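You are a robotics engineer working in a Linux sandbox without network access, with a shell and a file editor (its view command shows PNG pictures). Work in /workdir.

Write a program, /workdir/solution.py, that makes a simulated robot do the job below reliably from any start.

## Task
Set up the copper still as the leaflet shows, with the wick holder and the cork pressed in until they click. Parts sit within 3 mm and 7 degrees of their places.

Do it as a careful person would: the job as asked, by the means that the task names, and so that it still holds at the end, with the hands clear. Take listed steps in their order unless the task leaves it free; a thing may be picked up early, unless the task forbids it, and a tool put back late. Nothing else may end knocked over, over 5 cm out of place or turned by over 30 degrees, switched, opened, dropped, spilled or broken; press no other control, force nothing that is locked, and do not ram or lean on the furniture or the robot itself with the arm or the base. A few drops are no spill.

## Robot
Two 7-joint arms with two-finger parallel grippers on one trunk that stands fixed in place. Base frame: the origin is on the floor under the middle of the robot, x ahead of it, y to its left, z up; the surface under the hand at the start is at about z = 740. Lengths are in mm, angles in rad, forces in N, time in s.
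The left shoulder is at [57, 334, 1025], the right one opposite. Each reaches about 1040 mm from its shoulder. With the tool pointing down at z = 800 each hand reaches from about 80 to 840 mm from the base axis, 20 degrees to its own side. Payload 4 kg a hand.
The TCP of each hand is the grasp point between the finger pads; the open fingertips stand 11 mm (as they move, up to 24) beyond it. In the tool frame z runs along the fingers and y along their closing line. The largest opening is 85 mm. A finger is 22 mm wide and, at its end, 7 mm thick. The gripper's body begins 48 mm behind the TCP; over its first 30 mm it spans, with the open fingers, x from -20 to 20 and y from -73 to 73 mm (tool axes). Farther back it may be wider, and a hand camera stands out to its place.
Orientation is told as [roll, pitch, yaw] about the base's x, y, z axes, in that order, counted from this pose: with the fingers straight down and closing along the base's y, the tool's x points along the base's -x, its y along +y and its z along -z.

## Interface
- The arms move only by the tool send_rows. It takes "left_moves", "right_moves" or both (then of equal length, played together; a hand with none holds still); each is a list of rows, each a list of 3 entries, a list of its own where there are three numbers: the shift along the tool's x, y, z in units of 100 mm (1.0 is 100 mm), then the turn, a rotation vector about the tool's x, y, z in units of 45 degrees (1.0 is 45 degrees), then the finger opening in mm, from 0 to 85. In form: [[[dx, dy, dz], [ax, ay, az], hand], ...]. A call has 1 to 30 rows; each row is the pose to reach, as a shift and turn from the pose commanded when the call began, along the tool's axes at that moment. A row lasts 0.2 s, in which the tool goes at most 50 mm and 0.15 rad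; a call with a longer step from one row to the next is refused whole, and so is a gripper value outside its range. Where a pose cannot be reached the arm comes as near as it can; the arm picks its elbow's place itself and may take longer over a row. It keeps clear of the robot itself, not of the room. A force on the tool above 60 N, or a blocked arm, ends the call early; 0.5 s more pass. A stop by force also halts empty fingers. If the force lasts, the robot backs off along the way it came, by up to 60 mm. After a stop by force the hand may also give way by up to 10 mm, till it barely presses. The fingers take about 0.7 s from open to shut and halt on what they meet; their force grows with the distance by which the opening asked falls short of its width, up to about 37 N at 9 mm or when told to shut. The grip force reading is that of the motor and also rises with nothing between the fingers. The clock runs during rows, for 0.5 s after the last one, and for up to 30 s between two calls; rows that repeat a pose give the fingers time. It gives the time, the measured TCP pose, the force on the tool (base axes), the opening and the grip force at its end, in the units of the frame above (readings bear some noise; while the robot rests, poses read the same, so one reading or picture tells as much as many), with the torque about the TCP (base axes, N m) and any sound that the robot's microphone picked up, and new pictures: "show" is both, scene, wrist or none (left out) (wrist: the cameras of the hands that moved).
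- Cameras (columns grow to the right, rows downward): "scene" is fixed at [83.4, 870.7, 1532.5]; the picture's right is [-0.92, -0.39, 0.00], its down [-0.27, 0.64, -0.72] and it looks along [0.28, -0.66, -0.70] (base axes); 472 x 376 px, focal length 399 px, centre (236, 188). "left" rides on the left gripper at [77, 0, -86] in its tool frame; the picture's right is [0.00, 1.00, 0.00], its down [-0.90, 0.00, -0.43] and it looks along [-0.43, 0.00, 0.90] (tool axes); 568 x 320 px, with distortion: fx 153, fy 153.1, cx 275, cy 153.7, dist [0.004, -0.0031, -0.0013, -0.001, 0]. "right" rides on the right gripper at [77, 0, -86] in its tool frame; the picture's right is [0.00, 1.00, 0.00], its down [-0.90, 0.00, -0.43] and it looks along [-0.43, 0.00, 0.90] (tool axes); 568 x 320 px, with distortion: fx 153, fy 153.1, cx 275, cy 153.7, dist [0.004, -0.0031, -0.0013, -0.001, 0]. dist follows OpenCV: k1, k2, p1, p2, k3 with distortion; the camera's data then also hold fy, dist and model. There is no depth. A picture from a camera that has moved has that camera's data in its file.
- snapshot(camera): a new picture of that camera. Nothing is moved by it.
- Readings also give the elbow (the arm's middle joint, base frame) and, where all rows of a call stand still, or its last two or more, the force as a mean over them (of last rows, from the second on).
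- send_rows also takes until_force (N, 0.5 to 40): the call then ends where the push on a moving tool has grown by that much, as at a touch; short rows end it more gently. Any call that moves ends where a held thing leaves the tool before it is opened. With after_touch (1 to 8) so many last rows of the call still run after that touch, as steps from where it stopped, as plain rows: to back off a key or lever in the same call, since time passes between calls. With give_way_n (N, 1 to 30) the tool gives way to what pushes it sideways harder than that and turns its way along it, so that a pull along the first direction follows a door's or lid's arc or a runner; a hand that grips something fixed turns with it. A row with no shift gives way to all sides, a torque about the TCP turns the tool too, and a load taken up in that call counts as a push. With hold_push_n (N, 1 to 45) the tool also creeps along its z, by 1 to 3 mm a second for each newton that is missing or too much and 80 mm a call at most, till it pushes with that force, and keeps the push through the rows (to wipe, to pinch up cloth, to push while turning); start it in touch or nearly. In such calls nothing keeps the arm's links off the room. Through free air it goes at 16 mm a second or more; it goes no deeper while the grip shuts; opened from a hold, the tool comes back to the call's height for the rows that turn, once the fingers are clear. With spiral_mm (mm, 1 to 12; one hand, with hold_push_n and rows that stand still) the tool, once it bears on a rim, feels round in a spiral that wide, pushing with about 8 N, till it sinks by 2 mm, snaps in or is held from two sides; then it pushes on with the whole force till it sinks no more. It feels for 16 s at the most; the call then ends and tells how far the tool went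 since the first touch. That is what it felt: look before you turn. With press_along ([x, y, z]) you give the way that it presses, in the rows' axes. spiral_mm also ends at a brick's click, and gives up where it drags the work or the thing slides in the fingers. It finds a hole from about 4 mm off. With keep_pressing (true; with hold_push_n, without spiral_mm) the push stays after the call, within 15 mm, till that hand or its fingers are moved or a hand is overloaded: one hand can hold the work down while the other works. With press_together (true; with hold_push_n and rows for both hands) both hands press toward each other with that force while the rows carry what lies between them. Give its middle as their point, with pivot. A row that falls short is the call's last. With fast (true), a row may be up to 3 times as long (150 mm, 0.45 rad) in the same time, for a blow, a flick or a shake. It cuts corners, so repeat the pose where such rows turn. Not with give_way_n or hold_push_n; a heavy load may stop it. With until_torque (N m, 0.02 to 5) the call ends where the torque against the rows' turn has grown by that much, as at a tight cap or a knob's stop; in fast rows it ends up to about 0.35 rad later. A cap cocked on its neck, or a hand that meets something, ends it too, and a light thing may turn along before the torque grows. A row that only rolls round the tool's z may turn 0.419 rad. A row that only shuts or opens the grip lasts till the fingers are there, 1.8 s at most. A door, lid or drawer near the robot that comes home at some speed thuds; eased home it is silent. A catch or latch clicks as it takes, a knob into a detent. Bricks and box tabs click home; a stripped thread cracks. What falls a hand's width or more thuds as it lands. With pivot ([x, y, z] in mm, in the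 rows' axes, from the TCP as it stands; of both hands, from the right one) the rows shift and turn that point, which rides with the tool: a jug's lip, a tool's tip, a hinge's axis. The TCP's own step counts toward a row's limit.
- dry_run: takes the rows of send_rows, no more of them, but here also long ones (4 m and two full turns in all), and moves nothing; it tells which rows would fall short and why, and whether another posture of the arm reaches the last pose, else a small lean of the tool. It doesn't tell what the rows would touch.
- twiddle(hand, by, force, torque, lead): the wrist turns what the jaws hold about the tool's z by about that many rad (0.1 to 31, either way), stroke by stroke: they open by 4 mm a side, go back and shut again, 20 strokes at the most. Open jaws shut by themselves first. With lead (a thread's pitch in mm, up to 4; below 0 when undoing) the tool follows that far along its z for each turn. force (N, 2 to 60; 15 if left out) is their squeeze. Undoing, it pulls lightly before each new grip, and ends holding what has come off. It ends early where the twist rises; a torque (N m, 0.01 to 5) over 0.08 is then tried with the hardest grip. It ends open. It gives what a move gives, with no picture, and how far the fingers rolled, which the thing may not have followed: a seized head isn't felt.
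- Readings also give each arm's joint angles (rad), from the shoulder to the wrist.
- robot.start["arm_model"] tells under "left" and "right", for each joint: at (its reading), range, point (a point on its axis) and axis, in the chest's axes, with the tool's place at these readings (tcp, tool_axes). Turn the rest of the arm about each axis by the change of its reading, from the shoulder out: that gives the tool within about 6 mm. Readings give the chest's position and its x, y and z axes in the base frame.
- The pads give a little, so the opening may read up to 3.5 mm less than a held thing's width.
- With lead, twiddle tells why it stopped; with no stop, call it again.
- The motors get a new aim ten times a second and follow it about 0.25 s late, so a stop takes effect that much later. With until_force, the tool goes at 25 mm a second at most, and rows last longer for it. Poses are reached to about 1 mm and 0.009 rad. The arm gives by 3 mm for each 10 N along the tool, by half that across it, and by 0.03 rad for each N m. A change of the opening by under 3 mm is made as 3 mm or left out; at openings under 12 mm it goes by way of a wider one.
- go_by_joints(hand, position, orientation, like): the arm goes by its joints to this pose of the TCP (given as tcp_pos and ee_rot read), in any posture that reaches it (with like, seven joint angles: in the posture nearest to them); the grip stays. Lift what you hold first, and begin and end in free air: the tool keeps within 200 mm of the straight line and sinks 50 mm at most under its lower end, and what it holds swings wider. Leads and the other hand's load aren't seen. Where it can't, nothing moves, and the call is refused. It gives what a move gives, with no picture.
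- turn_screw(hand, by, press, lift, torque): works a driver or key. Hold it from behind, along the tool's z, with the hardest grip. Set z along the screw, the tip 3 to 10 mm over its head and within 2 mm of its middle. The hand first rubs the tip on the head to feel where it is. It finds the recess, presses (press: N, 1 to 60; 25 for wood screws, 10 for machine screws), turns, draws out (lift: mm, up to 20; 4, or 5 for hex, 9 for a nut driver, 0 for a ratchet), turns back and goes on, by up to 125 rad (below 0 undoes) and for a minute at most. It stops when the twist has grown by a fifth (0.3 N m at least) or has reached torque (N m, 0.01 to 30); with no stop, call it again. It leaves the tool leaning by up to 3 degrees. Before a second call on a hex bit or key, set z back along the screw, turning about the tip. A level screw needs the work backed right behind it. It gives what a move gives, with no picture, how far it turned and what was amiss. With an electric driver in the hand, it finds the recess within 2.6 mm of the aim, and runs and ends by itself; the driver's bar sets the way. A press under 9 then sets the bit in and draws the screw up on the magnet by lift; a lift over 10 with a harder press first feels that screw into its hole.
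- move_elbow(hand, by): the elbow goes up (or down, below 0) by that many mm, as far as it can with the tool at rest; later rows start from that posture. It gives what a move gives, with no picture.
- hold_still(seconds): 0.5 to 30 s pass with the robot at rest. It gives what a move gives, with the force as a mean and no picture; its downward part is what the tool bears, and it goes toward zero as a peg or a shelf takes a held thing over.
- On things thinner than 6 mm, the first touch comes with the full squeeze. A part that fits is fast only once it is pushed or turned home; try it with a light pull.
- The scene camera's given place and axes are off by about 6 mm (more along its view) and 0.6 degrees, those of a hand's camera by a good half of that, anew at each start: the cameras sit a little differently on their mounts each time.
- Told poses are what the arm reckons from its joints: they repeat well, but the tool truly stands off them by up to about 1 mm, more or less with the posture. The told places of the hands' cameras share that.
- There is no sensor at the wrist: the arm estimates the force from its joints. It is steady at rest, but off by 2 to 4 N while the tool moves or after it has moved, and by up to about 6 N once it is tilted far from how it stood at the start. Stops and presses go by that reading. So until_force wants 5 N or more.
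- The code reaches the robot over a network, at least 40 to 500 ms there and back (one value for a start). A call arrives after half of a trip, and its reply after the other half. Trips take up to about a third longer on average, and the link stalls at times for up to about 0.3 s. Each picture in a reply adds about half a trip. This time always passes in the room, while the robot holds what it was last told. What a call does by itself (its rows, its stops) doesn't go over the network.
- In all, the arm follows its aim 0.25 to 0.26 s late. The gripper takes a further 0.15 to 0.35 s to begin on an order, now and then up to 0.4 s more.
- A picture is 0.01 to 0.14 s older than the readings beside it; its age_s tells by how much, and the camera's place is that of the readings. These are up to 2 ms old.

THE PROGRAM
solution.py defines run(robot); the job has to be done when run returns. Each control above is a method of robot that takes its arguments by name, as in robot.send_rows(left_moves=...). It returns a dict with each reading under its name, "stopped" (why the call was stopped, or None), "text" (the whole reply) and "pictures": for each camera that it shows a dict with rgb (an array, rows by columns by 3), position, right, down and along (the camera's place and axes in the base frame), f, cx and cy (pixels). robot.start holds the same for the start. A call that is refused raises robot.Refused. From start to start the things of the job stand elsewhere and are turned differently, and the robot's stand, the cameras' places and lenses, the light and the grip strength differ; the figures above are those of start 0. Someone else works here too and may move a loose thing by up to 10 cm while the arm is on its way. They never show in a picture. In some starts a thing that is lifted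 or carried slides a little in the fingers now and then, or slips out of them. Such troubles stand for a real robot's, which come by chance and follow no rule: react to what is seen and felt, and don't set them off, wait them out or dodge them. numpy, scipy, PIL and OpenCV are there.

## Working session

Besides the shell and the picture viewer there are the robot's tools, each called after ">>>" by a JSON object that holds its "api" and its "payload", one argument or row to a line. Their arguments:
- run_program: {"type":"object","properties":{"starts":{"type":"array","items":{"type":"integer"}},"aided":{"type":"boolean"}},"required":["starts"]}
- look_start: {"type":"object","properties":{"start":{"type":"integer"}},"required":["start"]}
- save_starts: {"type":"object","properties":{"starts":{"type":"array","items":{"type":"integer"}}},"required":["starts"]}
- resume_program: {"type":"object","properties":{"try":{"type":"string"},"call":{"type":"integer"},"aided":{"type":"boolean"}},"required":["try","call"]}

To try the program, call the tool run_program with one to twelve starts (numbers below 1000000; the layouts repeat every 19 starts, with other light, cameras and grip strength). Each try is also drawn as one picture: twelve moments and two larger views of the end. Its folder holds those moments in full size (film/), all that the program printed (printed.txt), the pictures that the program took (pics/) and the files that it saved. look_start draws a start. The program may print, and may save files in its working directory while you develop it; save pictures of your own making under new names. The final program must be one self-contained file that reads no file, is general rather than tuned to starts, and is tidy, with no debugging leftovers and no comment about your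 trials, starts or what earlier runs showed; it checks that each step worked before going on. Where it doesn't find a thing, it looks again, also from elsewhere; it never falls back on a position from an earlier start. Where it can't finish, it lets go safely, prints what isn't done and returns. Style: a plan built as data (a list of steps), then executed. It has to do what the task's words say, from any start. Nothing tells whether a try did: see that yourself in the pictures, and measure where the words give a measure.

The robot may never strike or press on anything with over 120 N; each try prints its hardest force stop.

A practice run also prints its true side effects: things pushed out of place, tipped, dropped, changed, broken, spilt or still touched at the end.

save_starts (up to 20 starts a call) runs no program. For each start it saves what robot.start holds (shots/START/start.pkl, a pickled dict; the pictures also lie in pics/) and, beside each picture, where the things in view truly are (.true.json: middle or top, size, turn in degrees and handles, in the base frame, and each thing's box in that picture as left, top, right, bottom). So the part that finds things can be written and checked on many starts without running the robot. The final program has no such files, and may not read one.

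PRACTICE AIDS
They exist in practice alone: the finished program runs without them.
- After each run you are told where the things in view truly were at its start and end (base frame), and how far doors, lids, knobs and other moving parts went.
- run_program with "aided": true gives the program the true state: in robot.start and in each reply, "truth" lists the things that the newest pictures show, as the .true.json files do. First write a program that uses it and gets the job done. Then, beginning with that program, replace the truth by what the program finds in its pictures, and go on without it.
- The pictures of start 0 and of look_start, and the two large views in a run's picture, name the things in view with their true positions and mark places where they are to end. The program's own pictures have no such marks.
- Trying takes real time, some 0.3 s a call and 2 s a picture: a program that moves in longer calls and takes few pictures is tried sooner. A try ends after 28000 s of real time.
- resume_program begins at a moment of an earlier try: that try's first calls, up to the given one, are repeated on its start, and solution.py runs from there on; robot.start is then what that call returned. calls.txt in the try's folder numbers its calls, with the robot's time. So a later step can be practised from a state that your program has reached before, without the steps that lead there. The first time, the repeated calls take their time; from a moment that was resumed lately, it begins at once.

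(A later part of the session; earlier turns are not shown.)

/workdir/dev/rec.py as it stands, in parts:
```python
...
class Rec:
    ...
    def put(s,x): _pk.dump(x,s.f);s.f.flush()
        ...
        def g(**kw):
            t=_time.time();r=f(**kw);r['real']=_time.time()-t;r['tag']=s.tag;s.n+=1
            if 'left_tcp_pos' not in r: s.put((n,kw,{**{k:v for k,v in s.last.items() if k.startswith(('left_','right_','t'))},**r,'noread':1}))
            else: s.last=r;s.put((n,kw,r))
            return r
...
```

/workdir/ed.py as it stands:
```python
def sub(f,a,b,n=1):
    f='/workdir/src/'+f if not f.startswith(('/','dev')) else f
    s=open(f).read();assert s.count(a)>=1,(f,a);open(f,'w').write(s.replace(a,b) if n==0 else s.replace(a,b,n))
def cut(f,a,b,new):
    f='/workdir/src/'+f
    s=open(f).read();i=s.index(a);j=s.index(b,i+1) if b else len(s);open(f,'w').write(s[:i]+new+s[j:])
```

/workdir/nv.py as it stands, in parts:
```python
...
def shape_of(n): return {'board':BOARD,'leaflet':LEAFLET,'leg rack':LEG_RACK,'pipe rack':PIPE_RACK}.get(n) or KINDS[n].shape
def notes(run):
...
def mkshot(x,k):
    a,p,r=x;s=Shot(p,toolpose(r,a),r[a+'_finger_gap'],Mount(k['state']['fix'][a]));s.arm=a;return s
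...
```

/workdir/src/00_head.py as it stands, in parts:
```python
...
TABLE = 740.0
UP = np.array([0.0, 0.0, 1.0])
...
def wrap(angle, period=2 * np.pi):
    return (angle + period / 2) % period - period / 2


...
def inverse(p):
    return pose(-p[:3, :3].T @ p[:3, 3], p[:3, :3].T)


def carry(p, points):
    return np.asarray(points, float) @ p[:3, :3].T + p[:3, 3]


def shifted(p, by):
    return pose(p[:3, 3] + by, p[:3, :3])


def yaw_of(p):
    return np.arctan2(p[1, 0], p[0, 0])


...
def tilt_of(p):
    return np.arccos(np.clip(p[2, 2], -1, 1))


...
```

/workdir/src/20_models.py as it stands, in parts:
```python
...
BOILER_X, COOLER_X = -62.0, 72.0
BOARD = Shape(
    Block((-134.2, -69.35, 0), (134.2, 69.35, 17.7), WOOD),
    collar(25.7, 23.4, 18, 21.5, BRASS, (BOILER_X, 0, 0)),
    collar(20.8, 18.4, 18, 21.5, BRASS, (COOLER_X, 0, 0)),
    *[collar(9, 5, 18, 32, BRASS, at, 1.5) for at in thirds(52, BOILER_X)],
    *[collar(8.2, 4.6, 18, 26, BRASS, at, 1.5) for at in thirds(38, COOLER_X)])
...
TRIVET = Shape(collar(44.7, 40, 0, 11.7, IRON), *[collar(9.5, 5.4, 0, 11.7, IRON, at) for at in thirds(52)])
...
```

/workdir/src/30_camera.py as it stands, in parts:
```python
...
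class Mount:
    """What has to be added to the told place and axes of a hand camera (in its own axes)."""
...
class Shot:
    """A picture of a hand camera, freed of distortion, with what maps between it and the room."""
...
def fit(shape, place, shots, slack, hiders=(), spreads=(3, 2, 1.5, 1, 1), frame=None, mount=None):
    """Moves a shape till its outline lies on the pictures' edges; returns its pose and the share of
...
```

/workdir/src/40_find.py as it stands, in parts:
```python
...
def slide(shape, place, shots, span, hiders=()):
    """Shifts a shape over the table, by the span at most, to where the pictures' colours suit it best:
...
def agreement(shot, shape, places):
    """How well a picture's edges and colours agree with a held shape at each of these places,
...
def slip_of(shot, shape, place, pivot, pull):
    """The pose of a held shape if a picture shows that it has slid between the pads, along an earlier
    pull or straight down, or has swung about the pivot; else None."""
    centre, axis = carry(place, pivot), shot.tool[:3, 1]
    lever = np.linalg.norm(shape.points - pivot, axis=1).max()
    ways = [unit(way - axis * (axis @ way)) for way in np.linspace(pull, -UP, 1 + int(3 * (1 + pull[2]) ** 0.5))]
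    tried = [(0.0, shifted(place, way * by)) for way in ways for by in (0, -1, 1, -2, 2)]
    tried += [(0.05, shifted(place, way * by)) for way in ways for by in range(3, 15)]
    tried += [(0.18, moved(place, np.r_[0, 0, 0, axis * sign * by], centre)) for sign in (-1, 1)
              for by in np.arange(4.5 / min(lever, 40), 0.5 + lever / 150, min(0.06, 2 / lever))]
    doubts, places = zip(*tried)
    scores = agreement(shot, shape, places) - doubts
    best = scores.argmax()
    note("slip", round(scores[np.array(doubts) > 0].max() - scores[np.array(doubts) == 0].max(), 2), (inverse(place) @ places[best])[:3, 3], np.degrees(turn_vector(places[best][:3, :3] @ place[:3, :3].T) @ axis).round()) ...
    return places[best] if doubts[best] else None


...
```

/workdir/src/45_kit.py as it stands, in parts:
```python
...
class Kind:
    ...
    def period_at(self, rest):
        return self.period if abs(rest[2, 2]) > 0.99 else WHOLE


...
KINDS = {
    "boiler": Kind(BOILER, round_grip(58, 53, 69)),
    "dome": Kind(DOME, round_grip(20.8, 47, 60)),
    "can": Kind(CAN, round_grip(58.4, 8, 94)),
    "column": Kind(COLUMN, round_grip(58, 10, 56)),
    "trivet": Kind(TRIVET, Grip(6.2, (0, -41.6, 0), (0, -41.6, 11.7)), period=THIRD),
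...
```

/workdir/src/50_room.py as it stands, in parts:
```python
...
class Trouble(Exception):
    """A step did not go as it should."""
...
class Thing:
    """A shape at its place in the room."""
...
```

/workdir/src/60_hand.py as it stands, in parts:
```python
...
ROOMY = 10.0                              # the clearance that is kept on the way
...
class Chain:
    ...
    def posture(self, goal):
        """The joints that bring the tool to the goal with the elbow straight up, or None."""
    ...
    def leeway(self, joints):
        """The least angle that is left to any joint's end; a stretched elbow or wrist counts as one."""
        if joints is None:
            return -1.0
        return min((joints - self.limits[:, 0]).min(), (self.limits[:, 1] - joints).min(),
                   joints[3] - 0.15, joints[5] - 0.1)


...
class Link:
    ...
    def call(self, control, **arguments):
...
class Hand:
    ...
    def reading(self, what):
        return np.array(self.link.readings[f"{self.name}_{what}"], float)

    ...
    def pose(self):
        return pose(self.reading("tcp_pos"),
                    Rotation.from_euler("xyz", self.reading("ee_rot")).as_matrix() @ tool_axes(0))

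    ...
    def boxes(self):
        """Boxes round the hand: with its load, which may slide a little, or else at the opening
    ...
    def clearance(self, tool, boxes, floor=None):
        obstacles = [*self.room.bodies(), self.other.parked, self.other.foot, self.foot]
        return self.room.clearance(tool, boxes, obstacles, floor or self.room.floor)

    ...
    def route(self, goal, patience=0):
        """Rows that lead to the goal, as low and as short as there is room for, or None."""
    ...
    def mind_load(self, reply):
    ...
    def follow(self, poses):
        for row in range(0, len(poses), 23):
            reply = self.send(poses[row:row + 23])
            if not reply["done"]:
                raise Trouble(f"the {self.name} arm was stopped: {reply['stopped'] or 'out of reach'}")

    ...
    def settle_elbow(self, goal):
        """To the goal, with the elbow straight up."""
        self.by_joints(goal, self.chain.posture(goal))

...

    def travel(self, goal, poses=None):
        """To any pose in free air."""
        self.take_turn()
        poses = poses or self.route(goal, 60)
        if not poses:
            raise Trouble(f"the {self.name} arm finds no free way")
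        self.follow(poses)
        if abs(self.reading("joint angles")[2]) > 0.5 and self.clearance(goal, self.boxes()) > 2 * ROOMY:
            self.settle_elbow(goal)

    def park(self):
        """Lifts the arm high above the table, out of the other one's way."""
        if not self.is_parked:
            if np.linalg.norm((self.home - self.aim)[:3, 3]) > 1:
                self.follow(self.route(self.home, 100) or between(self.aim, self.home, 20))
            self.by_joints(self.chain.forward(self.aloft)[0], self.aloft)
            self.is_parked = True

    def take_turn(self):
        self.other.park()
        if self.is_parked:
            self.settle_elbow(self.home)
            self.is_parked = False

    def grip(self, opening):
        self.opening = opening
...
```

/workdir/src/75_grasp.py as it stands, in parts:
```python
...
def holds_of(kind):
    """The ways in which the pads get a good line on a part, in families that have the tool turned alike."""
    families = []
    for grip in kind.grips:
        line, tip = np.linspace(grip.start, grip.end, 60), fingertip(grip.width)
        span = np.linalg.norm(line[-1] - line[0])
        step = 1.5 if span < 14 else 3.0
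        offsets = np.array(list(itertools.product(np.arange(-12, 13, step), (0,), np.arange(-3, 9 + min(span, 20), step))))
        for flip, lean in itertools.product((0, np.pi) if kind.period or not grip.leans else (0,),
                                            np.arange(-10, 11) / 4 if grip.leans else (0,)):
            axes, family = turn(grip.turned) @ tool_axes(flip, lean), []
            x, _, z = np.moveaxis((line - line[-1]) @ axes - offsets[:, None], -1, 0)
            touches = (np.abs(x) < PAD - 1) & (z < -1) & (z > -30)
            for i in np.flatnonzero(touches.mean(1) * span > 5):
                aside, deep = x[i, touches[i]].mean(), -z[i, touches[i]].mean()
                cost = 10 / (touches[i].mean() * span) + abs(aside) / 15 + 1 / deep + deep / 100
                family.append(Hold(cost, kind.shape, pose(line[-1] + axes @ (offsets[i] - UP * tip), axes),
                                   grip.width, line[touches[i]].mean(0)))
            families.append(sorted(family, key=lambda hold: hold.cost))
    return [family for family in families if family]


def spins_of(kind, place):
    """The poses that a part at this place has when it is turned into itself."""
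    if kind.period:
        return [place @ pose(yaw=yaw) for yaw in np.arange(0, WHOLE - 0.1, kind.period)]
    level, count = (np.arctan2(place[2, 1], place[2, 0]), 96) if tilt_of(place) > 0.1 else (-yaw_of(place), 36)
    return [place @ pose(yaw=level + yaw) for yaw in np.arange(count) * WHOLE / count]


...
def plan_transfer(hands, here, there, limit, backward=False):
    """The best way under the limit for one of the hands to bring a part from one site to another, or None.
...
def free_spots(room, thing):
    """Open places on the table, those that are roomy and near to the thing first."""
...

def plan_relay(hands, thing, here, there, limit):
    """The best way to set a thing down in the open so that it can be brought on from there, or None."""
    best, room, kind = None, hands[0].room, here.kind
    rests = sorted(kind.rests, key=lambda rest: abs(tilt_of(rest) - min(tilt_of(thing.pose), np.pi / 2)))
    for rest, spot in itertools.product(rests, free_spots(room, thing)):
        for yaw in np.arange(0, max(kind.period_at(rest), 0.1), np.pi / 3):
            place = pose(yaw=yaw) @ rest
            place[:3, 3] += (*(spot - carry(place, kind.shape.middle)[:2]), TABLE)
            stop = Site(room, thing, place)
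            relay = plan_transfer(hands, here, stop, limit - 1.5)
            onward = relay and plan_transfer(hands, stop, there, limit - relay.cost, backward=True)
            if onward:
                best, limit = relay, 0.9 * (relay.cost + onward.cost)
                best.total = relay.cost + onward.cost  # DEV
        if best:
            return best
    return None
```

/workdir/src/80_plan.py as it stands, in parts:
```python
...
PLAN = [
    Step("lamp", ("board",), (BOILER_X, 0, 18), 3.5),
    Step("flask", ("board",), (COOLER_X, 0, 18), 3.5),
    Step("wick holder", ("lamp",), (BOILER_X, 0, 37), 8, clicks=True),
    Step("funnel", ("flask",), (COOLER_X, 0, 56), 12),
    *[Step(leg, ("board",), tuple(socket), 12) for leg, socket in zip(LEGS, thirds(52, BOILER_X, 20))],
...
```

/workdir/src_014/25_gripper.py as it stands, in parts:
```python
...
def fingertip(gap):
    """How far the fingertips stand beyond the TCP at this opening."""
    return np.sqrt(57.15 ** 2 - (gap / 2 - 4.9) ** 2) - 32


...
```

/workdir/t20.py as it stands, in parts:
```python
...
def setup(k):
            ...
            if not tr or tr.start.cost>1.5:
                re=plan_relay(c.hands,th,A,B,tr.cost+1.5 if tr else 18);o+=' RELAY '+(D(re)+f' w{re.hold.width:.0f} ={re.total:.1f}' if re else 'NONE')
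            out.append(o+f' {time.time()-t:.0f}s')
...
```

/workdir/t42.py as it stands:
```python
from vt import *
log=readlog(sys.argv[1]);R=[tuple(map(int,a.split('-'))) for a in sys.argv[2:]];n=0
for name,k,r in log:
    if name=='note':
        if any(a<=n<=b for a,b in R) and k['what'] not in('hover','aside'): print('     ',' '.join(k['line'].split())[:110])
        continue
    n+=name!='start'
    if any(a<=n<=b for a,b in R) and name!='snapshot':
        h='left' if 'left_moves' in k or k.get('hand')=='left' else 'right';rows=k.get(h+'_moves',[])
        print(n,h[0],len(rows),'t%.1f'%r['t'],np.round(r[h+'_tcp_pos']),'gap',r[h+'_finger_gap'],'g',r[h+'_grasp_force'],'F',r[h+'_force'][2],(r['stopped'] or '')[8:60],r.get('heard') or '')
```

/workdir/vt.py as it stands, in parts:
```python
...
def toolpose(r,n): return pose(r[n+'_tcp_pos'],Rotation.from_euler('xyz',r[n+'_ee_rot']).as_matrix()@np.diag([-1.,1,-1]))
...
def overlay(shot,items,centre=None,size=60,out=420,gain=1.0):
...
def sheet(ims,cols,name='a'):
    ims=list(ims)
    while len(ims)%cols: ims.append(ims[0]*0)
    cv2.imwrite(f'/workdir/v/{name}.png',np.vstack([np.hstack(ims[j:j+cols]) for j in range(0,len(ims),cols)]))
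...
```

```bash
cd /workdir; cat > t58.py <<'EOF'
# re-run inspect fits offline with narrow and wide settings
from nv import *
def things_of(k,skip): return [Thing(n,shape_of(n),p) for n,p in k['state']['things'].items() if n!=skip]
for run in sys.argv[2:]:
  N,log=notes(run)
  for n,k,pics in N:
    if k['what']=='inspect' and re.search(sys.argv[1],k['show'][0][0]):
        name=k['show'][0][0];sh=shape_of(name);seat=k['state']['things'][name];shots=[mkshot(x,k) for x in pics[-k['shots']:]];oth=things_of(k,name);per=KINDS[name].period>0
        nom=k['state']['things']['board']@pose(next(s.seat for s in PLAN if s.part==name))
        if per: nom=min(spins_of(KINDS[name],nom),key=lambda p:abs(wrap(yaw_of(p)-yaw_of(seat))))
        o=f'{run[4:]} {n} {name[:6]} seat-nom {seat[:2,3]-nom[:2,3]} {np.degrees(wrap(yaw_of(seat)-yaw_of(nom)))*per:.1f}'
        for st,sl,sp in((seat,1,(3,2,1.5,1,1)),(seat,2,(7,5,4,3,2,1.5,1,1)),(nom,1,(3,2,1.5,1,1))):
            p,q=fit(sh,st,shots,np.array((2*sl,2*sl,2,.04,.04,.05*sl*per)),oth,sp);o+=f' | {q:.2f} {(p[:3,3]-nom[:3,3]).round(1)} y{np.degrees(wrap(yaw_of(p)-yaw_of(nom)))*per:.0f} t{np.degrees(tilt_of(p)):.0f}'
        print(o,'col %.2f'%slide(sh,p,shots,0,oth)[0])
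EOF
python3 t58.py 'trivet' 015_start27 015_start20 015_start30 015_start1035; python3 t42.py 015_start27 255-282
```

```text
start27 264 trivet seat-nom [1.34 0.27] -0.2 | 0.32 [ 0.7  0.9 -1. ] y1 t3 | 0.47 [-2.1  0.8 -3.9] y1 t8 | 0.32 [-0.   0.4  0.2] y1 t1 col 0.20
start27 267 trivet seat-nom [1.34 0.27] -0.2 | 0.32 [ 0.7  0.4 -0.4] y-1 t2 | 0.31 [-0.9 -0.6 -1.9] y1 t2 | 0.32 [-0.2  0.2  0.4] y0 t1 col 0.29
start27 270 trivet seat-nom [1.34 0.27] -0.2 | 0.32 [ 0.9  0.5 -0.6] y-0 t1 | 0.32 [ 0.4  0.8 -0.8] y1 t1 | 0.31 [-0.   0.6  0.2] y1 t1 col 0.27
start20 268 trivet seat-nom [ 0.11 -0.03] 0.1 | 0.67 [ 0.2 -0.3  0.3] y1 t1 | 0.67 [ 0.2 -0.3  0.2] y1 t1 | 0.67 [ 0.2 -0.3  0.3] y1 t1 col 0.29
start30 269 trivet seat-nom [0.37 0.12] 0.1 | 0.60 [-0.2 -0.  -0.4] y1 t1 | 0.60 [-0.2 -0.  -0.5] y1 t1 | 0.60 [-0.2 -0.  -0.4] y1 t1 col 0.36
start1035 299 trivet seat-nom [ 0.05 -0.14] 0.1 | 0.72 [ 0.1  0.1 -0.3] y-0 t1 | 0.72 [ 0.1  0.1 -0.3] y-0 t1 | 0.72 [ 0.1  0.1 -0.3] y-0 t1 col 0.37
      255 slip 0.18 [-0.0 -0.0 -6.0] 0.0
      255 hold slid gap -2.2
256 l 19 t418.2 [658. 100. 930.] gap 4.0 g 36.9 F -4.7  
      257 hold gap -2.2
258 l 14 t422.0 [658. 100. 863.] gap 4.0 g 37.2 F -0.1  
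259 l 16 t425.7 [659. 100. 848.] gap 4.0 g 37.0 F 5.7  
      259 insert err [1.1 0.1] left -0.4 [-0.1 -1.3 5.7] [ 40.0 -30.0 -10.0] False
260 l 1 t427.4 [659. 100. 849.] gap 20.9 g 0.0 F -1.2  
261 l 2 t428.5 [658. 100. 869.] gap 20.9 g 0.1 F -0.5  
263 l 5 t430.2 [566. 117. 871.] gap 20.9 g 0.0 F -0.3  
      264 inspect 0.32 moved [-0.8 0.9 -1.5] off [-10.9 10.2 -1.5] tilt 3.3
265 l 13 t433.7 [656. 114. 883.] gap 20.9 g 0.1 F -3.2  
266 l 0 t435.8 [656. 114. 883.] gap 20.9 g 0.1 F -0.8  
      267 inspect 0.32 moved [-0.5 0.1 -0.2] off [-10.5 9.4 -0.2] tilt 1.6
268 l 23 t441.3 [577. 213. 880.] gap 20.9 g 0.1 F -1.1  
269 l 3 t442.6 [630. 181. 884.] gap 20.9 g 0.1 F 0.2  
      270 inspect 0.32 moved [-0.4 0.2 -0.6] off [-10.4 9.5 -0.6] tilt 0.3
      270 TROUBLE the trivet does not sit in its place
271 l 5 t444.4 [613. 203. 899.] gap 20.9 g 0.0 F -1.0  
272 l 0 t446.7 [613. 203. 899.] gap 20.9 g 0.1 F -1.3  
274 l 2 t448.0 [606. 124. 899.] gap 20.9 g 0.0 F -2.4  
276 l 5 t449.6 [663. 214. 899.] gap 20.9 g 0.0 F -2.1  
278 l 4 t451.3 [524. 226. 899.] gap 20.9 g 0.1 F -1.8  
280 l 5 t453.7 [747. 237. 898.] gap 20.9 g 0.0 F -3.4  
282 l 5 t455.4 [626. 227. 899.] gap 20.9 g 0.0 F -2.2  
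```

```bash
cd /workdir; cat > t59.py <<'EOF'
from nv import *
N,log=notes('015_start27');ims=[]
for n,k,pics in N:
    if k['what']=='inspect' and n==270:
        B=k['state']['things']['board'];nom=B@pose((BOILER_X,0,72));shots=[mkshot(x,k) for x in pics]
        p,q=fit(BOARD,B,shots,(8,8,2,0,0,.03),[],(9,7,5,4,3,2,1.5,1,1));print(q,p[:3,3]-B[:3,3],np.degrees(yaw_of(p)-yaw_of(B)))
        for s in shots: ims.append(overlay(s,[(TRIVET,nom),(BOARD,B)],nom[:3,3],190,560))
sheet(ims,3)
EOF
python3 t59.py
```

```text
0.5092258778402808 [-3.16  1.14 -0.44] 0.9668582516349237
```

View /workdir/v/a.png

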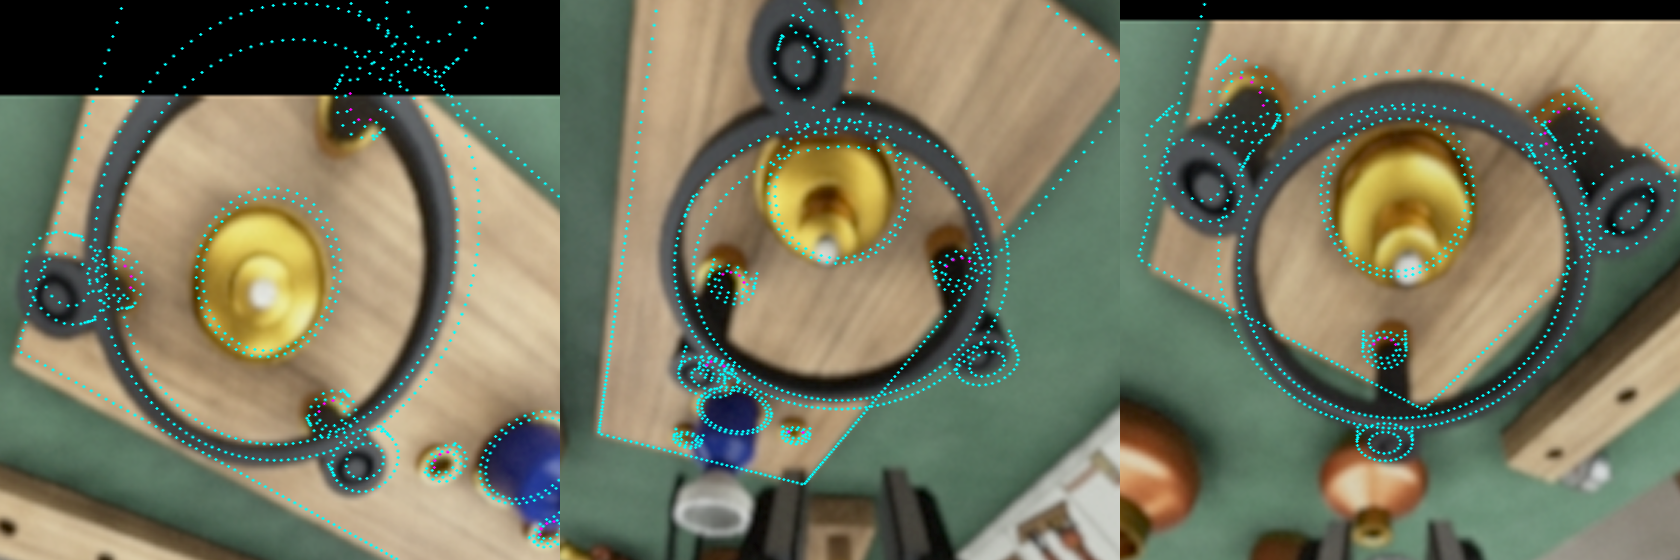

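```bash
cd /workdir; awk '$1>=222 && $1<=260' runs/015_start27/notes.txt | cut -c1-150; python3 nv.py 015_start27 'sight board|hold' 330 236 258
```

```text
225 inspect 0.58 moved [-0.0 -0.1 -0.6] off [ 0.2  0.2 -0.6] tilt 0.4
225 STEP third leg
227 sight board 0.69 [-0.7  0.1 -0.4] 0.1
229 sight third leg 0.4 [-1.0 -0.3  0.0] 0.0
229 plan  left [0.6 0.0 0.0] tilts [0.0 0.0] w 14.8 29.8 29.8
231 hover 0.62 [0.5 0.2 0.0]
233 grip [-0.2 -0.1 -0.0] [-0.3  0.1  0.3] gap 0.0 [-0.2 -0.7 -0.7]
233 gripped
235 hold  gap 0.0
237 hold  gap 0.0
237 aside 0.2
239 insert err [0.4 0.1] left -0.1 [-2.3 -1.2 -0.8] [ 24.0 -27.0   5.0] True
245 inspect 0.59 moved [ 0.1 -0.1 -0.3] off [ 0.5 -0.1 -0.3] tilt 0.3
245 STEP trivet
247 sight board 0.67 [ 0.1 -0.2 -0.0] 0.0
249 sight trivet 0.44 [0.2 0.8 1.0] -0.1
249 plan  left [2.5 0.2 0.2] tilts [29.0 29.0] w 6.2 21.2 21.2
251 hover 0.43 [0.7 0.4 0.4]
253 grip [ 0.2 -0.5 -0.3] [ 0.4 -0.4 -0.1] gap -2.6 [ 0.0  0.0 -1.2]
253 gripped
255 slip 0.18 [-0.0 -0.0 -6.0] 0.0
255 hold slid gap -2.2
257 hold  gap -2.2
257 aside 0.1
259 insert err [1.1 0.1] left -0.4 [-0.1 -1.3  5.7] [ 40.0 -30.0 -10.0] False
4
```

View /workdir/v/a.png

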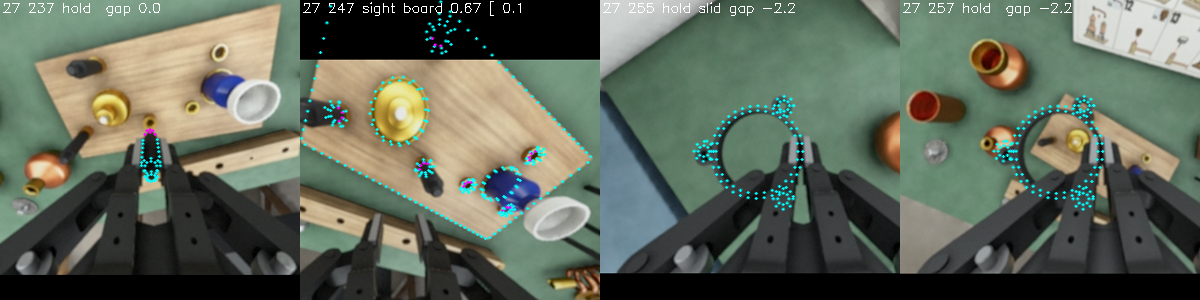

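```bash
cd /workdir; cat > t60.py <<'EOF'
# free in-plane fit of the held part for all 'hold' notes; prints those that moved
from nv import *
for run in sys.argv[1:]:
 for d in sorted(glob.glob(f'runs/{run}_*')+glob.glob(f'runs/{run}')):
  N,log=notes(d[5:]);hold0=None
  for n,k,pics in N:
    if k['what']=='gripped': (h,(name,hold0,pivot)),=k['state']['loads'].items();r=pics[-1][2];g=None
    if k['what']=='hold':
        a,p,r=pics[-1];s=Shot(p,toolpose(r,a),r[a+'_finger_gap'],Mount(k['state']['fix'][a]),True);sh=shape_of(name);P0=s.tool@hold0
        if g is None: g=-s.tool[2,:3]
        frame=pose(carry(P0,pivot),s.tool[:3,:3]);C=[]
        grid=[(x,z) for x in np.arange(-9,10,1.5) for z in np.arange(-3,13,1.5)]
        pl=[P0]+[shifted(P0,s.tool[:3,:3]@(x,0,z)) for x,z in grid];sc=agreement(s,sh,pl);b=sc.argmax()
        P,q=fit(sh,pl[b],[s],(1,.5,1,0,.01,0),(),(1.5,1,1),frame);dv=(P[:3,3]-P0[:3,3])@s.tool[:3,:3]
        if np.linalg.norm(dv)>2.6 or 'slid' in k['line']: print(d[10:],n,name[:6],'gain %.2f'%(sc[b]-sc[0]),'q %.2f'%q,'d',dv.round(1),'grav',g.round(2),'slid' in k['line'])
EOF
python3 t60.py 015
```

```text
tart1035 154 wick h gain 0.15 q 0.75 d [-5.7 -0.2  9. ] grav [0. 0. 1.] False
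tart1035 172 wick h gain 0.04 q 0.64 d [-1.6 -0.1  3.1] grav [ 0.31 -0.    0.95] False
tart1035 221 first  gain 0.17 q 0.55 d [-2.9 -0.3  4. ] grav [ 0.25 -0.    0.97] False
tart1035 223 first  gain 0.09 q 0.50 d [-1.6 -0.4  2.9] grav [ 0.25 -0.    0.97] False
tart1035 244 second gain 0.14 q 0.61 d [-4.3 -0.   2.8] grav [ 0. -0.  1.] False
tart1035 246 second gain 0.21 q 0.61 d [-2.7 -0.2  0.3] grav [ 0. -0.  1.] False
tart1035 269 third  gain 0.03 q 0.58 d [-3.  -0.6  2.7] grav [-0. -0.  1.] False
tart1035 389 can gain 0.56 q 0.67 d [-0.6  0.   4.8] grav [0.25 0.   0.97] True
tart1035 391 can gain 0.58 q 0.73 d [0.  0.1 6.7] grav [0.25 0.   0.97] False
tart1035 429 sieve gain 0.00 q 0.56 d [ 1.7 -0.3 -2.5] grav [0. 0. 1.] False
tart1035 446 coil gain 0.22 q 0.56 d [-0.1 -0.2 -3. ] grav [ 0.31 -0.    0.95] False
tart1035 448 coil gain 0.05 q 0.66 d [ 1.5  0.  -3. ] grav [ 0.31 -0.    0.95] True
tart1035 452 coil gain 0.00 q 0.60 d [-0.2 -0.4 -0.1] grav [ 0.31 -0.    0.95] True
tart1035 454 coil gain 0.05 q 0.57 d [-7.6 -0.3 10.3] grav [ 0.31 -0.    0.95] False
tart1035 469 coil gain 0.20 q 0.60 d [-2.6 -0.1  1.7] grav [0.53 0.07 0.84] False
tart1035 471 coil gain 0.14 q 0.62 d [-7.5  0.  10.5] grav [0.53 0.07 0.84] True
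tart1035 473 coil gain 0.21 q 0.63 d [-6.  -0.   9.1] grav [0.53 0.07 0.84] False
tart1035 478 coil gain 0.17 q 0.52 d [-6.3  0.   8.8] grav [0.53 0.07 0.84] False
tart1035 499 coil gain 0.44 q 0.64 d [-7.8 -0.1  7.5] grav [-0.53 -0.2   0.83] False
tart19 89 lamp gain 0.02 q 0.71 d [ 1.9  0.1 -3. ] grav [0. 0. 1.] False
tart19 112 flask gain 0.02 q 0.67 d [-4.3 -1.   5.9] grav [-0.25 -0.    0.97] False
tart19 114 flask gain 0.05 q 0.61 d [-2.9 -0.4  3.8] grav [-0.25 -0.    0.97] False
tart19 147 wick h gain 0.10 q 0.75 d [-2.7 -0.1  3.2] grav [0.32 0.   0.95] False
tart19 150 wick h gain 0.06 q 0.60 d [ 1.5 -0.1 -2.8] grav [0.32 0.   0.95] False
tart20 89 lamp gain 0.03 q 0.71 d [ 1.3  0.5 -2.5] grav [-0. -0.  1.] False
tart20 107 flask gain 0.04 q 0.70 d [-3.   0.1  2.7] grav [-0. -0.  1.] False
tart20 128 wick h gain 0.52 q 0.69 d [-6.  -0.4 11.8] grav [-0.26 -0.    0.97] True
tart20 130 wick h gain 0.50 q 0.77 d [-2.9 -0.2  7.7] grav [-0.26 -0.    0.97] False
tart20 148 wick h gain 0.01 q 0.72 d [-3.   0.   4.4] grav [0.31 0.   0.95] False
tart20 195 first  gain 0.07 q 0.55 d [-4.2 -0.3  4.3] grav [-0.  0.  1.] False
tart20 197 first  gain 0.02 q 0.59 d [-3.1 -0.6  2.7] grav [-0.  0.  1.] False
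tart20 215 second gain 0.08 q 0.59 d [-2.8  0.2  2.9] grav [0. 0. 1.] False
tart20 217 second gain 0.04 q 0.52 d [-2.7 -0.2  3. ] grav [0. 0. 1.] False
tart20 235 third  gain 0.08 q 0.57 d [-4.2 -0.5  4.3] grav [-0.  0.  1.] False
tart20 237 third  gain 0.03 q 0.53 d [-2.8 -0.5  3.1] grav [-0.  0.  1.] False
tart20 384 sieve gain 0.01 q 0.66 d [-1.7 -0.2  2.8] grav [-0. -0.  1.] False
tart20 420 coil gain 0.03 q 0.68 d [-2.9  0.   4.4] grav [ 0.54 -0.    0.84] True
tart20 423 coil gain 0.04 q 0.70 d [ 1.8 -0.  -1.4] grav [ 0.54 -0.    0.84] True
tart20 425 coil gain 0.05 q 0.74 d [ 3.  0. -3.] grav [ 0.54 -0.    0.84] False
tart20 510 dome gain 0.08 q 0.64 d [-2.6 -0.2  2.7] grav [-0. -0.  1.] False
tart20 550 cork gain 0.07 q 0.54 d [-4.3 -0.6  6. ] grav [-0.25  0.    0.97] False
tart20 552 cork gain 0.06 q 0.64 d [-2.9 -0.3  4.5] grav [-0.25  0.    0.97] False
tart20 574 thermo gain 0.29 q 0.88 d [-4.7 -0.3  4.8] grav [-0.24  0.    0.97] False
tart20 576 thermo gain 0.40 q 0.90 d [-5.9  0.2  5.4] grav [-0.24  0.    0.97] False
tart22 91 lamp gain 0.01 q 0.64 d [-1.9 -0.4  3.1] grav [0. 0. 1.] False
tart22 114 flask gain 0.01 q 0.64 d [-1.8 -0.5  2.9] grav [ 0. -0.  1.] False
tart22 135 wick h gain 0.09 q 0.60 d [-4.6 -0.   5.9] grav [-0.18 -0.13  0.98] False
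tart22 137 wick h gain 0.32 q 0.60 d [-7.5 -0.1  7.4] grav [-0.18 -0.13  0.98] False
tart22 157 wick h gain 0.07 q 0.61 d [-1.6 -0.1  3.1] grav [ 0.31 -0.    0.95] False
tart27 108 flask gain 0.04 q 0.60 d [-2.8 -0.7  2.5] grav [-0.  0.  1.] False
tart27 110 flask gain 0.05 q 0.67 d [-3.2 -0.6  2.6] grav [-0.  0.  1.] False
tart27 132 wick h gain 0.17 q 0.68 d [-4.5  0.1  6. ] grav [-0.32  0.    0.95] False
tart27 147 wick h gain 0.07 q 0.63 d [-2.8  0.1  3.1] grav [0.31 0.   0.95] False
tart27 149 wick h gain 0.08 q 0.41 d [4.7 0.1 1.6] grav [0.31 0.   0.95] False
tart27 195 first  gain 0.03 q 0.38 d [-4.3 -0.1  4.2] grav [-0.  0.  1.] False
tart27 197 first  gain 0.04 q 0.39 d [-4.3 -0.1  4.4] grav [-0.  0.  1.] False
tart27 215 second gain 0.09 q 0.38 d [-4.9 -0.3  5.2] grav [-0.  0.  1.] False
tart27 235 third  gain 0.03 q 0.38 d [-4.3 -0.2  4.4] grav [-0.  0.  1.] False
tart27 255 trivet gain 0.66 q 0.48 d [-4.8 -0.4  5. ] grav [-0.48 -0.    0.88] True
tart27 257 trivet gain 0.64 q 0.48 d [-5.8  0.3  5.9] grav [-0.48 -0.    0.88] False
tart30 118 flask gain 0.06 q 0.61 d [-3.2 -0.4  2.6] grav [-0.  0.  1.] False
tart30 136 wick h gain 0.01 q 0.58 d [-2.9 -0.7  4.5] grav [ 0.56 -0.    0.83] False
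tart30 151 wick h gain 0.04 q 0.69 d [-2.6  0.   3.3] grav [ 0.31 -0.    0.95] False
tart30 153 wick h gain 0.01 q 0.57 d [-3.1 -0.7  4.7] grav [ 0.31 -0.    0.95] False
tart30 173 funnel gain 0.03 q 0.66 d [-1.5  0.   2.5] grav [0. 0. 1.] False
tart30 196 first  gain 0.09 q 0.35 d [-5.9 -0.1  6. ] grav [ 0. -0.  1.] False
tart30 216 second gain 0.07 q 0.44 d [-4.6  0.6  4.1] grav [ 0. -0.  1.] False
tart30 236 third  gain 0.09 q 0.41 d [-4.5  0.6  4.1] grav [-0. -0.  1.] False
tart30 238 third  gain 0.03 q 0.37 d [-4.3 -0.1  5.9] grav [-0. -0.  1.] False
tart30 367 coil gain 0.04 q 0.55 d [ 1.6 -0.4 10.1] grav [-0.31  0.13  0.94] False
tart30 369 coil gain 0.03 q 0.62 d [-1.1 -0.3 -3.1] grav [-0.31  0.13  0.94] False
tart30 431 basket gain 0.51 q 0.60 d [ 3.1 -0.4 -0.1] grav [-0.  0.  1.] True
tart30 433 basket gain 0.79 q 0.65 d [3.8 0.  0.4] grav [-0.  0.  1.] False
tart32 159 flask gain 0.16 q 0.64 d [-1.8 -0.3  3. ] grav [0. 0. 1.] False
tart32 178 wick h gain 0.45 q 0.67 d [-3.  -0.5  1.6] grav [-0.56 -0.    0.83] False
tart32 180 wick h gain 0.35 q 0.56 d [-8.7 -0.2  6.2] grav [-0.56 -0.    0.83] False
tart32 196 wick h gain 0.04 q 0.62 d [-2.8  0.   4.6] grav [-0.07  0.    1.  ] False
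tart32 198 wick h gain 0.02 q 0.61 d [-2.9  0.   4.6] grav [-0.07  0.    1.  ] False
tart32 211 wick h gain 0.03 q 0.66 d [-2.8 -0.   4.6] grav [-0.07 -0.    1.  ] False
tart32 213 wick h gain 0.04 q 0.64 d [-2.9  0.   4.5] grav [-0.07 -0.    1.  ] False
tart32 226 wick h gain 0.08 q 0.53 d [-8.5  0.  10.8] grav [-0.07  0.    1.  ] False
tart32 228 wick h gain 0.04 q 0.52 d [-8.5  0.  10.8] grav [-0.07  0.    1.  ] False
tart32 241 wick h gain 0.02 q 0.44 d [-8.6 -0.  10.7] grav [-0.07  0.    1.  ] False
tart32 243 wick h gain 0.04 q 0.45 d [-8.6 -0.  10.7] grav [-0.07  0.    1.  ] False
tart32 256 wick h gain 0.05 q 0.53 d [-8.7  0.1 10.7] grav [-0.07 -0.    1.  ] False
tart32 258 wick h gain 0.04 q 0.54 d [-8.6  0.  10.7] grav [-0.07 -0.    1.  ] False
tart32 271 wick h gain 0.06 q 0.51 d [-8.9  0.1 12. ] grav [-0.07  0.    1.  ] False
tart32 273 wick h gain 0.08 q 0.51 d [-8.9  0.1 12. ] grav [-0.07  0.    1.  ] False
tart32 286 wick h gain 0.07 q 0.61 d [-4.3  0.   6. ] grav [-0.07  0.    1.  ] False
tart32 288 wick h gain 0.11 q 0.51 d [-8.8  0.  10.6] grav [-0.07  0.    1.  ] False
tart32 301 wick h gain 0.02 q 0.66 d [-3.   0.   4.5] grav [-0.07 -0.    1.  ] False
tart32 303 wick h gain 0.11 q 0.70 d [-2.8 -0.   3.2] grav [-0.07 -0.    1.  ] False
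tart32 316 wick h gain 0.10 q 0.68 d [-2.8 -0.   3.2] grav [-0.07  0.    1.  ] False
tart32 318 wick h gain 0.12 q 0.68 d [-2.8 -0.1  3.1] grav [-0.07  0.    1.  ] False
tart34 127 flask gain 0.12 q 0.58 d [-5.7  0.9  5.3] grav [-0.25 -0.    0.97] False
tart34 148 wick h gain 0.02 q 0.78 d [-2.6 -0.1  3.3] grav [ 0.31 -0.    0.95] False
tart34 151 wick h gain 0.22 q 0.68 d [-6.1  0.   6. ] grav [ 0.31 -0.    0.95] False
tart34 181 wick h gain 0.28 q 0.67 d [-3.1 -0.1  1.6] grav [ 0.31 -0.    0.95] False
tart34 191 wick h gain 0.01 q 0.73 d [-5.8  0.   7.5] grav [ 0.31 -0.    0.95] False
tart34 207 wick h gain 0.04 q 0.79 d [-5.7 -0.1  7.6] grav [ 0.31 -0.    0.95] False
tart34 210 wick h gain 0.27 q 0.69 d [-7.5 -0.   7.6] grav [ 0.31 -0.    0.95] False
tart34 220 wick h gain 0.07 q 0.71 d [-2.7  0.1  4.6] grav [ 0.31 -0.    0.95] False
tart34 236 wick h gain 0.29 q 0.52 d [-8.5 -0.  -1. ] grav [0.31 0.   0.95] False
tart34 239 wick h gain 0.48 q 0.51 d [-0.1  0.6 11.9] grav [0.31 0.   0.95] True
tart34 241 wick h gain 0.19 q 0.55 d [-2.9  0.3  6. ] grav [0.31 0.   0.95] False
```

```bash
cd /workdir; cp -r src src_015; python3 - <<'EOF'
from ed import *
# ---- slip tracker
sub('40_find.py','int(3 * (1 + pull[2]) ** 0.5)','int(3 * abs(1 + pull[2]) ** 0.5)')
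sub('40_find.py','for by in (0, -1, 1, -2, 2)]','for by in (0, -1, 1, -2, 2, 3)]')
sub('40_find.py','for by in range(3, 15)]','for by in range(4, 15)]')
# ---- arm posture
sub('60_hand.py','''        """The least angle that is left to any joint's end; a stretched elbow or wrist counts as one."""''',
 '''        """The least angle that is left to any joint's end.  A stretched elbow or wrist counts as one,
        and so does an upper arm that stands upright and twisted, as it may swing round from there."""''')
sub('60_hand.py','joints[3] - 0.15, joints[5] - 0.1)','joints[3] - 0.15, joints[5] - 0.1, 0.7 + 2 * abs(joints[1]) - abs(joints[2]))')
cut('60_hand.py','    def travel(','    def park(','''    def mind_elbow(self):
        """Brings the elbow up again if it has swung to the side."""
        if abs(self.reading("joint angles")[2]) > 0.5:
            if self.clearance(self.aim, self.boxes()) > 2 * ROOMY and self.chain.posture(self.aim) is not None:
                self.settle_elbow(self.aim)
            else:
                self.mind_load(self.link.call("move_elbow", hand=self.name, by=300))

    def travel(self, goal, poses=None):
        """To any pose in free air."""
        if not poses:
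            self.take_turn()
            poses = self.route(goal, 60)
        if not poses:
            raise Trouble(f"the {self.name} arm finds no free way")
        self.follow(poses)
        self.mind_elbow()

''')
sub('60_hand.py','''        if not self.is_parked:
            if np.linalg.norm((self.home - self.aim)[:3, 3]) > 1:
''','''        if not self.is_parked:
            if np.linalg.norm((self.home - self.aim)[:3, 3]) > 1:
                self.mind_elbow()
''')
sub('60_hand.py','''            self.settle_elbow(self.home)
            self.is_parked = False
''','''            self.settle_elbow(self.home)
            self.is_parked = False
        self.mind_elbow()
''')
# ---- holds and relays
sub('75_grasp.py','(z < -1) & (z > -30)','(z < -1.5) & (z > -30)')
sub('75_grasp.py','+ 1 / deep + deep / 100','+ 2 / deep + deep / 60')
cut('75_grasp.py','def plan_relay(',None,'''def stops_for(room, thing, rest):
    """Open places where a thing can be left resting so, in groups for the same spot."""
    for spot in free_spots(room, thing):
        places = [pose(yaw=yaw) @ rest for yaw in np.arange(0, max(KINDS[thing.name].period_at(rest), 0.1), np.pi / 3)]
        yield [shifted(place, (*(spot - carry(place, thing.shape.middle)[:2]), TABLE)) for place in places]


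def plan_relay(hands, thing, here, there, limit):
    """The best way to set a thing down in the open so that it can be brought on from there, or None."""
    best, room = None, hands[0].room
    for rest in sorted(here.kind.rests, key=lambda rest: abs(tilt_of(rest) - min(tilt_of(thing.pose), np.pi / 2))):
        for places in stops_for(room, thing, rest):
            for stop in (Site(room, thing, place) for place in places):
                relay = plan_transfer(hands, here, stop, limit - 1.5)
                onward = relay and plan_transfer(hands, stop, there, limit - relay.cost, backward=True)
                if onward:
                    best, limit = relay, 0.9 * (relay.cost + onward.cost)
                    best.total = relay.cost + onward.cost  # DEV
            if best:
                return best
    return None
''')
EOF
cat > t61.py <<'EOF'
from t20 import *
D=lambda tr:f'{tr.hand.name[0]} w{tr.hold.width:.0f} {tr.hold.cost:.1f}+{tr.start.cost:.1f}+{tr.end.cost:.1f} '+'/'.join('%.0f'%np.degrees(np.arccos(min(1,-(x.place@tr.hold.tool)[2,2]))) for x in(tr.start,tr.end))+' piv%s'%(carry(inverse(tr.hold.tool),tr.hold.pivot)-UP*fingertip(tr.hold.width))[::2].round(1) if tr else 'NONE'
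for k in map(int,sys.argv[1:]):
    f,c=setup(k);o=str(k)
    for st in PLAN:
        th=c.room.things[st.part];goal=c.room.things['board'].pose@pose(st.seat);t=time.time()
        if st.clicks:
            if tilt_of(th.pose)>.1:
                A=Site(c.room,th,th.pose);up=next(stops_for(c.room,th,KINDS[st.part].rests[0]))[0];B=Site(c.room,th,up)
                tr=plan_transfer(c.hands,A,B,12);o+=f' | {st.part[:4]} up '+D(tr)
                if not tr or tr.start.cost>2.5:
                    re=plan_relay(c.hands,th,A,B,tr.cost+1 if tr else 18);o+=' RELAY '+D(re)+(f' ={re.total:.1f}' if re else '')
                th.put(up)
            tr=plan_transfer(c.hands,Site(c.room,th,th.pose),Site(c.room,th,goal,st.depth+28),12);o+=f' | {st.part[:4]} '+D(tr)+' %.0fs'%(time.time()-t)
        th.put(goal)
    print(o,flush=True)
EOF
export OMP_NUM_THREADS=1 OPENBLAS_NUM_THREADS=1; (timeout 560 python3 t61.py 0 1 2 3 4 5 6 7 8 > o1.txt 2>&1 &  timeout 560 python3 t61.py 9 10 11 12 13 14 15 16 17 18 > o2.txt 2>&1; wait); cat o1.txt o2.txt
```

```text
0 | wick up NONE RELAY r w25 2.2+1.0+0.3 0/8 piv[ 0.  -4.5] =8.6 | wick r w18 2.2+0.0+0.3 0/0 piv[ 0.  -4.5] 10s | cork r w19 1.6+0.0+0.8 0/0 piv[ 0.  -6.1] 5s
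1 | wick up NONE RELAY r w18 2.5+1.5+0.0 11/10 piv[ 6.1 -2.6] =9.4 | wick l w18 2.2+0.4+0.3 0/0 piv[ 0.  -4.5] 9s | cork r w19 1.6+0.0+0.7 0/0 piv[ 0.  -6.1] 5s
2 | wick up NONE RELAY l w25 1.8+0.4+0.0 0/0 piv[ 0.  -5.3] =7.1 | wick l w18 2.2+0.0+0.3 0/0 piv[ 0.  -4.5] 7s | cork l w19 1.6+0.6+0.4 0/0 piv[ 0.  -6.1] 4s
3 | wick up NONE RELAY r w25 2.2+0.4+0.6 15/19 piv[ 0.  -4.5] =10.9 | wick l w18 2.6+0.2+1.0 14/14 piv[ 6.8 -4.5] 9s | cork l w19 2.0+0.1+0.5 14/14 piv[ 4.  -5.3] 4s
4 | wick up NONE RELAY l w18 1.6+0.0+0.1 4/4 piv[ 0.5 -4.1] =6.3 | wick l w18 2.2+0.0+0.3 0/0 piv[ 0.  -4.5] 7s | cork l w19 2.0+0.0+0.5 14/14 piv[ 4.  -5.3] 4s
5 | wick up NONE RELAY r w18 1.6+0.1+0.1 4/4 piv[-0.5 -4.1] =6.7 | wick l w18 2.2+0.0+0.3 0/0 piv[ 0.  -4.5] 7s | cork r w19 1.6+0.0+0.5 0/0 piv[ 0.  -6.1] 3s
6 | wick up NONE RELAY r w18 1.8+0.4+0.1 9/6 piv[-0.5 -2.6] =7.5 | wick r w18 2.2+0.0+0.3 0/0 piv[ 0.  -4.5] 7s | cork r w19 2.0+0.1+0.3 14/14 piv[-4.  -5.3] 3s
7 | wick up NONE RELAY r w18 2.2+1.3+0.7 20/19 piv[ 5.7 -2.9] =17.9 | wick r w18 3.0+0.3+0.6 29/29 piv[ 7.2 -3.8] 4s | cork l w19 1.6+0.0+0.4 0/0 piv[ 0.  -6.1] 3s
8 | wick up r w18 2.5+7.0+0.8 47/43 piv[-3.9 -3.8] RELAY l w25 2.4+0.1+0.2 19/22 piv[-9.  -5.3] =7.6 | wick l w18 2.2+0.3+0.3 0/0 piv[ 0.  -4.5] 7s | cork l w19 2.3+0.4+0.0 14/14 piv[-8.5 -5.3] 4s
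9 | wick up l w18 2.5+4.8+0.8 47/43 piv[-3.9 -3.8] RELAY l w18 1.6+0.1+0.5 4/4 piv[-0.5 -4.1] =7.2 | wick r w18 2.2+0.3+0.3 0/0 piv[ 0.  -4.5] 10s | cork r w19 2.0+0.1+0.3 14/14 piv[-4.  -5.3] 1s
10 | wick up NONE RELAY NONE | wick l w18 2.2+0.1+0.4 0/0 piv[ 0.  -4.5] 20s | cork r w19 2.0+0.3+0.3 14/14 piv[-4.  -5.3] 1s
11 | wick up NONE RELAY l w25 2.4+0.3+0.8 34/0 piv[ 9.  -5.3] =12.8 | wick l w18 2.2+0.6+0.3 0/0 piv[ 0.  -4.5] 7s | cork up r w19 2.7+1.5+0.4 47/43 piv[-7.  -3.8] | cork l w19 1.6+0.0+0.3 0/0 piv[ 0.  -6.1] 4s
12 | wick up l w18 2.8+0.9+4.3 33/57 piv[ 3.7 -3. ] | wick r w18 2.6+0.4+1.1 14/14 piv[ 6.8 -4.5] 2s | cork l w19 1.6+0.5+0.3 0/0 piv[ 0.  -6.1] 5s
13 | wick up NONE RELAY r w18 2.2+0.8+0.6 20/19 piv[-5.7 -2.9] =9.9 | wick r w18 3.0+0.2+0.6 29/29 piv[ 7.2 -3.8] 5s | cork l w19 2.0+0.0+0.5 14/14 piv[ 4.  -5.3] 2s
14 | wick up NONE RELAY r w18 1.6+0.2+0.1 4/4 piv[ 0.5 -4.1] =6.2 | wick r w18 2.2+0.0+0.3 0/0 piv[ 0.  -4.5] 7s | cork r w19 1.6+0.2+0.6 0/0 piv[ 0.  -6.1] 3s
15 | wick up l w18 2.4+1.7+0.6 61/29 piv[-5.9 -4.5] | wick r w18 2.2+0.5+0.3 0/0 piv[ 0.  -4.5] 4s | cork r w19 2.0+0.1+0.3 14/14 piv[-4.  -5.3] 3s
16 | wick up l w18 2.7+1.4+1.6 33/57 piv[ 2.2 -3. ] | wick l w18 2.2+0.3+0.3 0/0 piv[ 0.  -4.5] 3s | cork l w19 2.0+0.0+0.3 14/14 piv[-4.  -5.3] 3s
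17 | wick up r w18 2.4+1.8+0.6 61/29 piv[-5.9 -4.5] | wick r w18 2.2+0.0+0.3 0/0 piv[ 0.  -4.5] 5s | cork l w19 1.6+0.0+0.5 0/0 piv[ 0.  -6.1] 3s
18 | wick up NONE RELAY r w25 2.3+0.2+0.0 0/0 piv[ 7.5 -5.3] =11.0 | wick r w18 2.2+0.0+0.3 0/0 piv[ 0.  -4.5] 8s | cork l w19 1.8+0.2+0.2 0/0 piv[ 0.  -5.3] 4s
```

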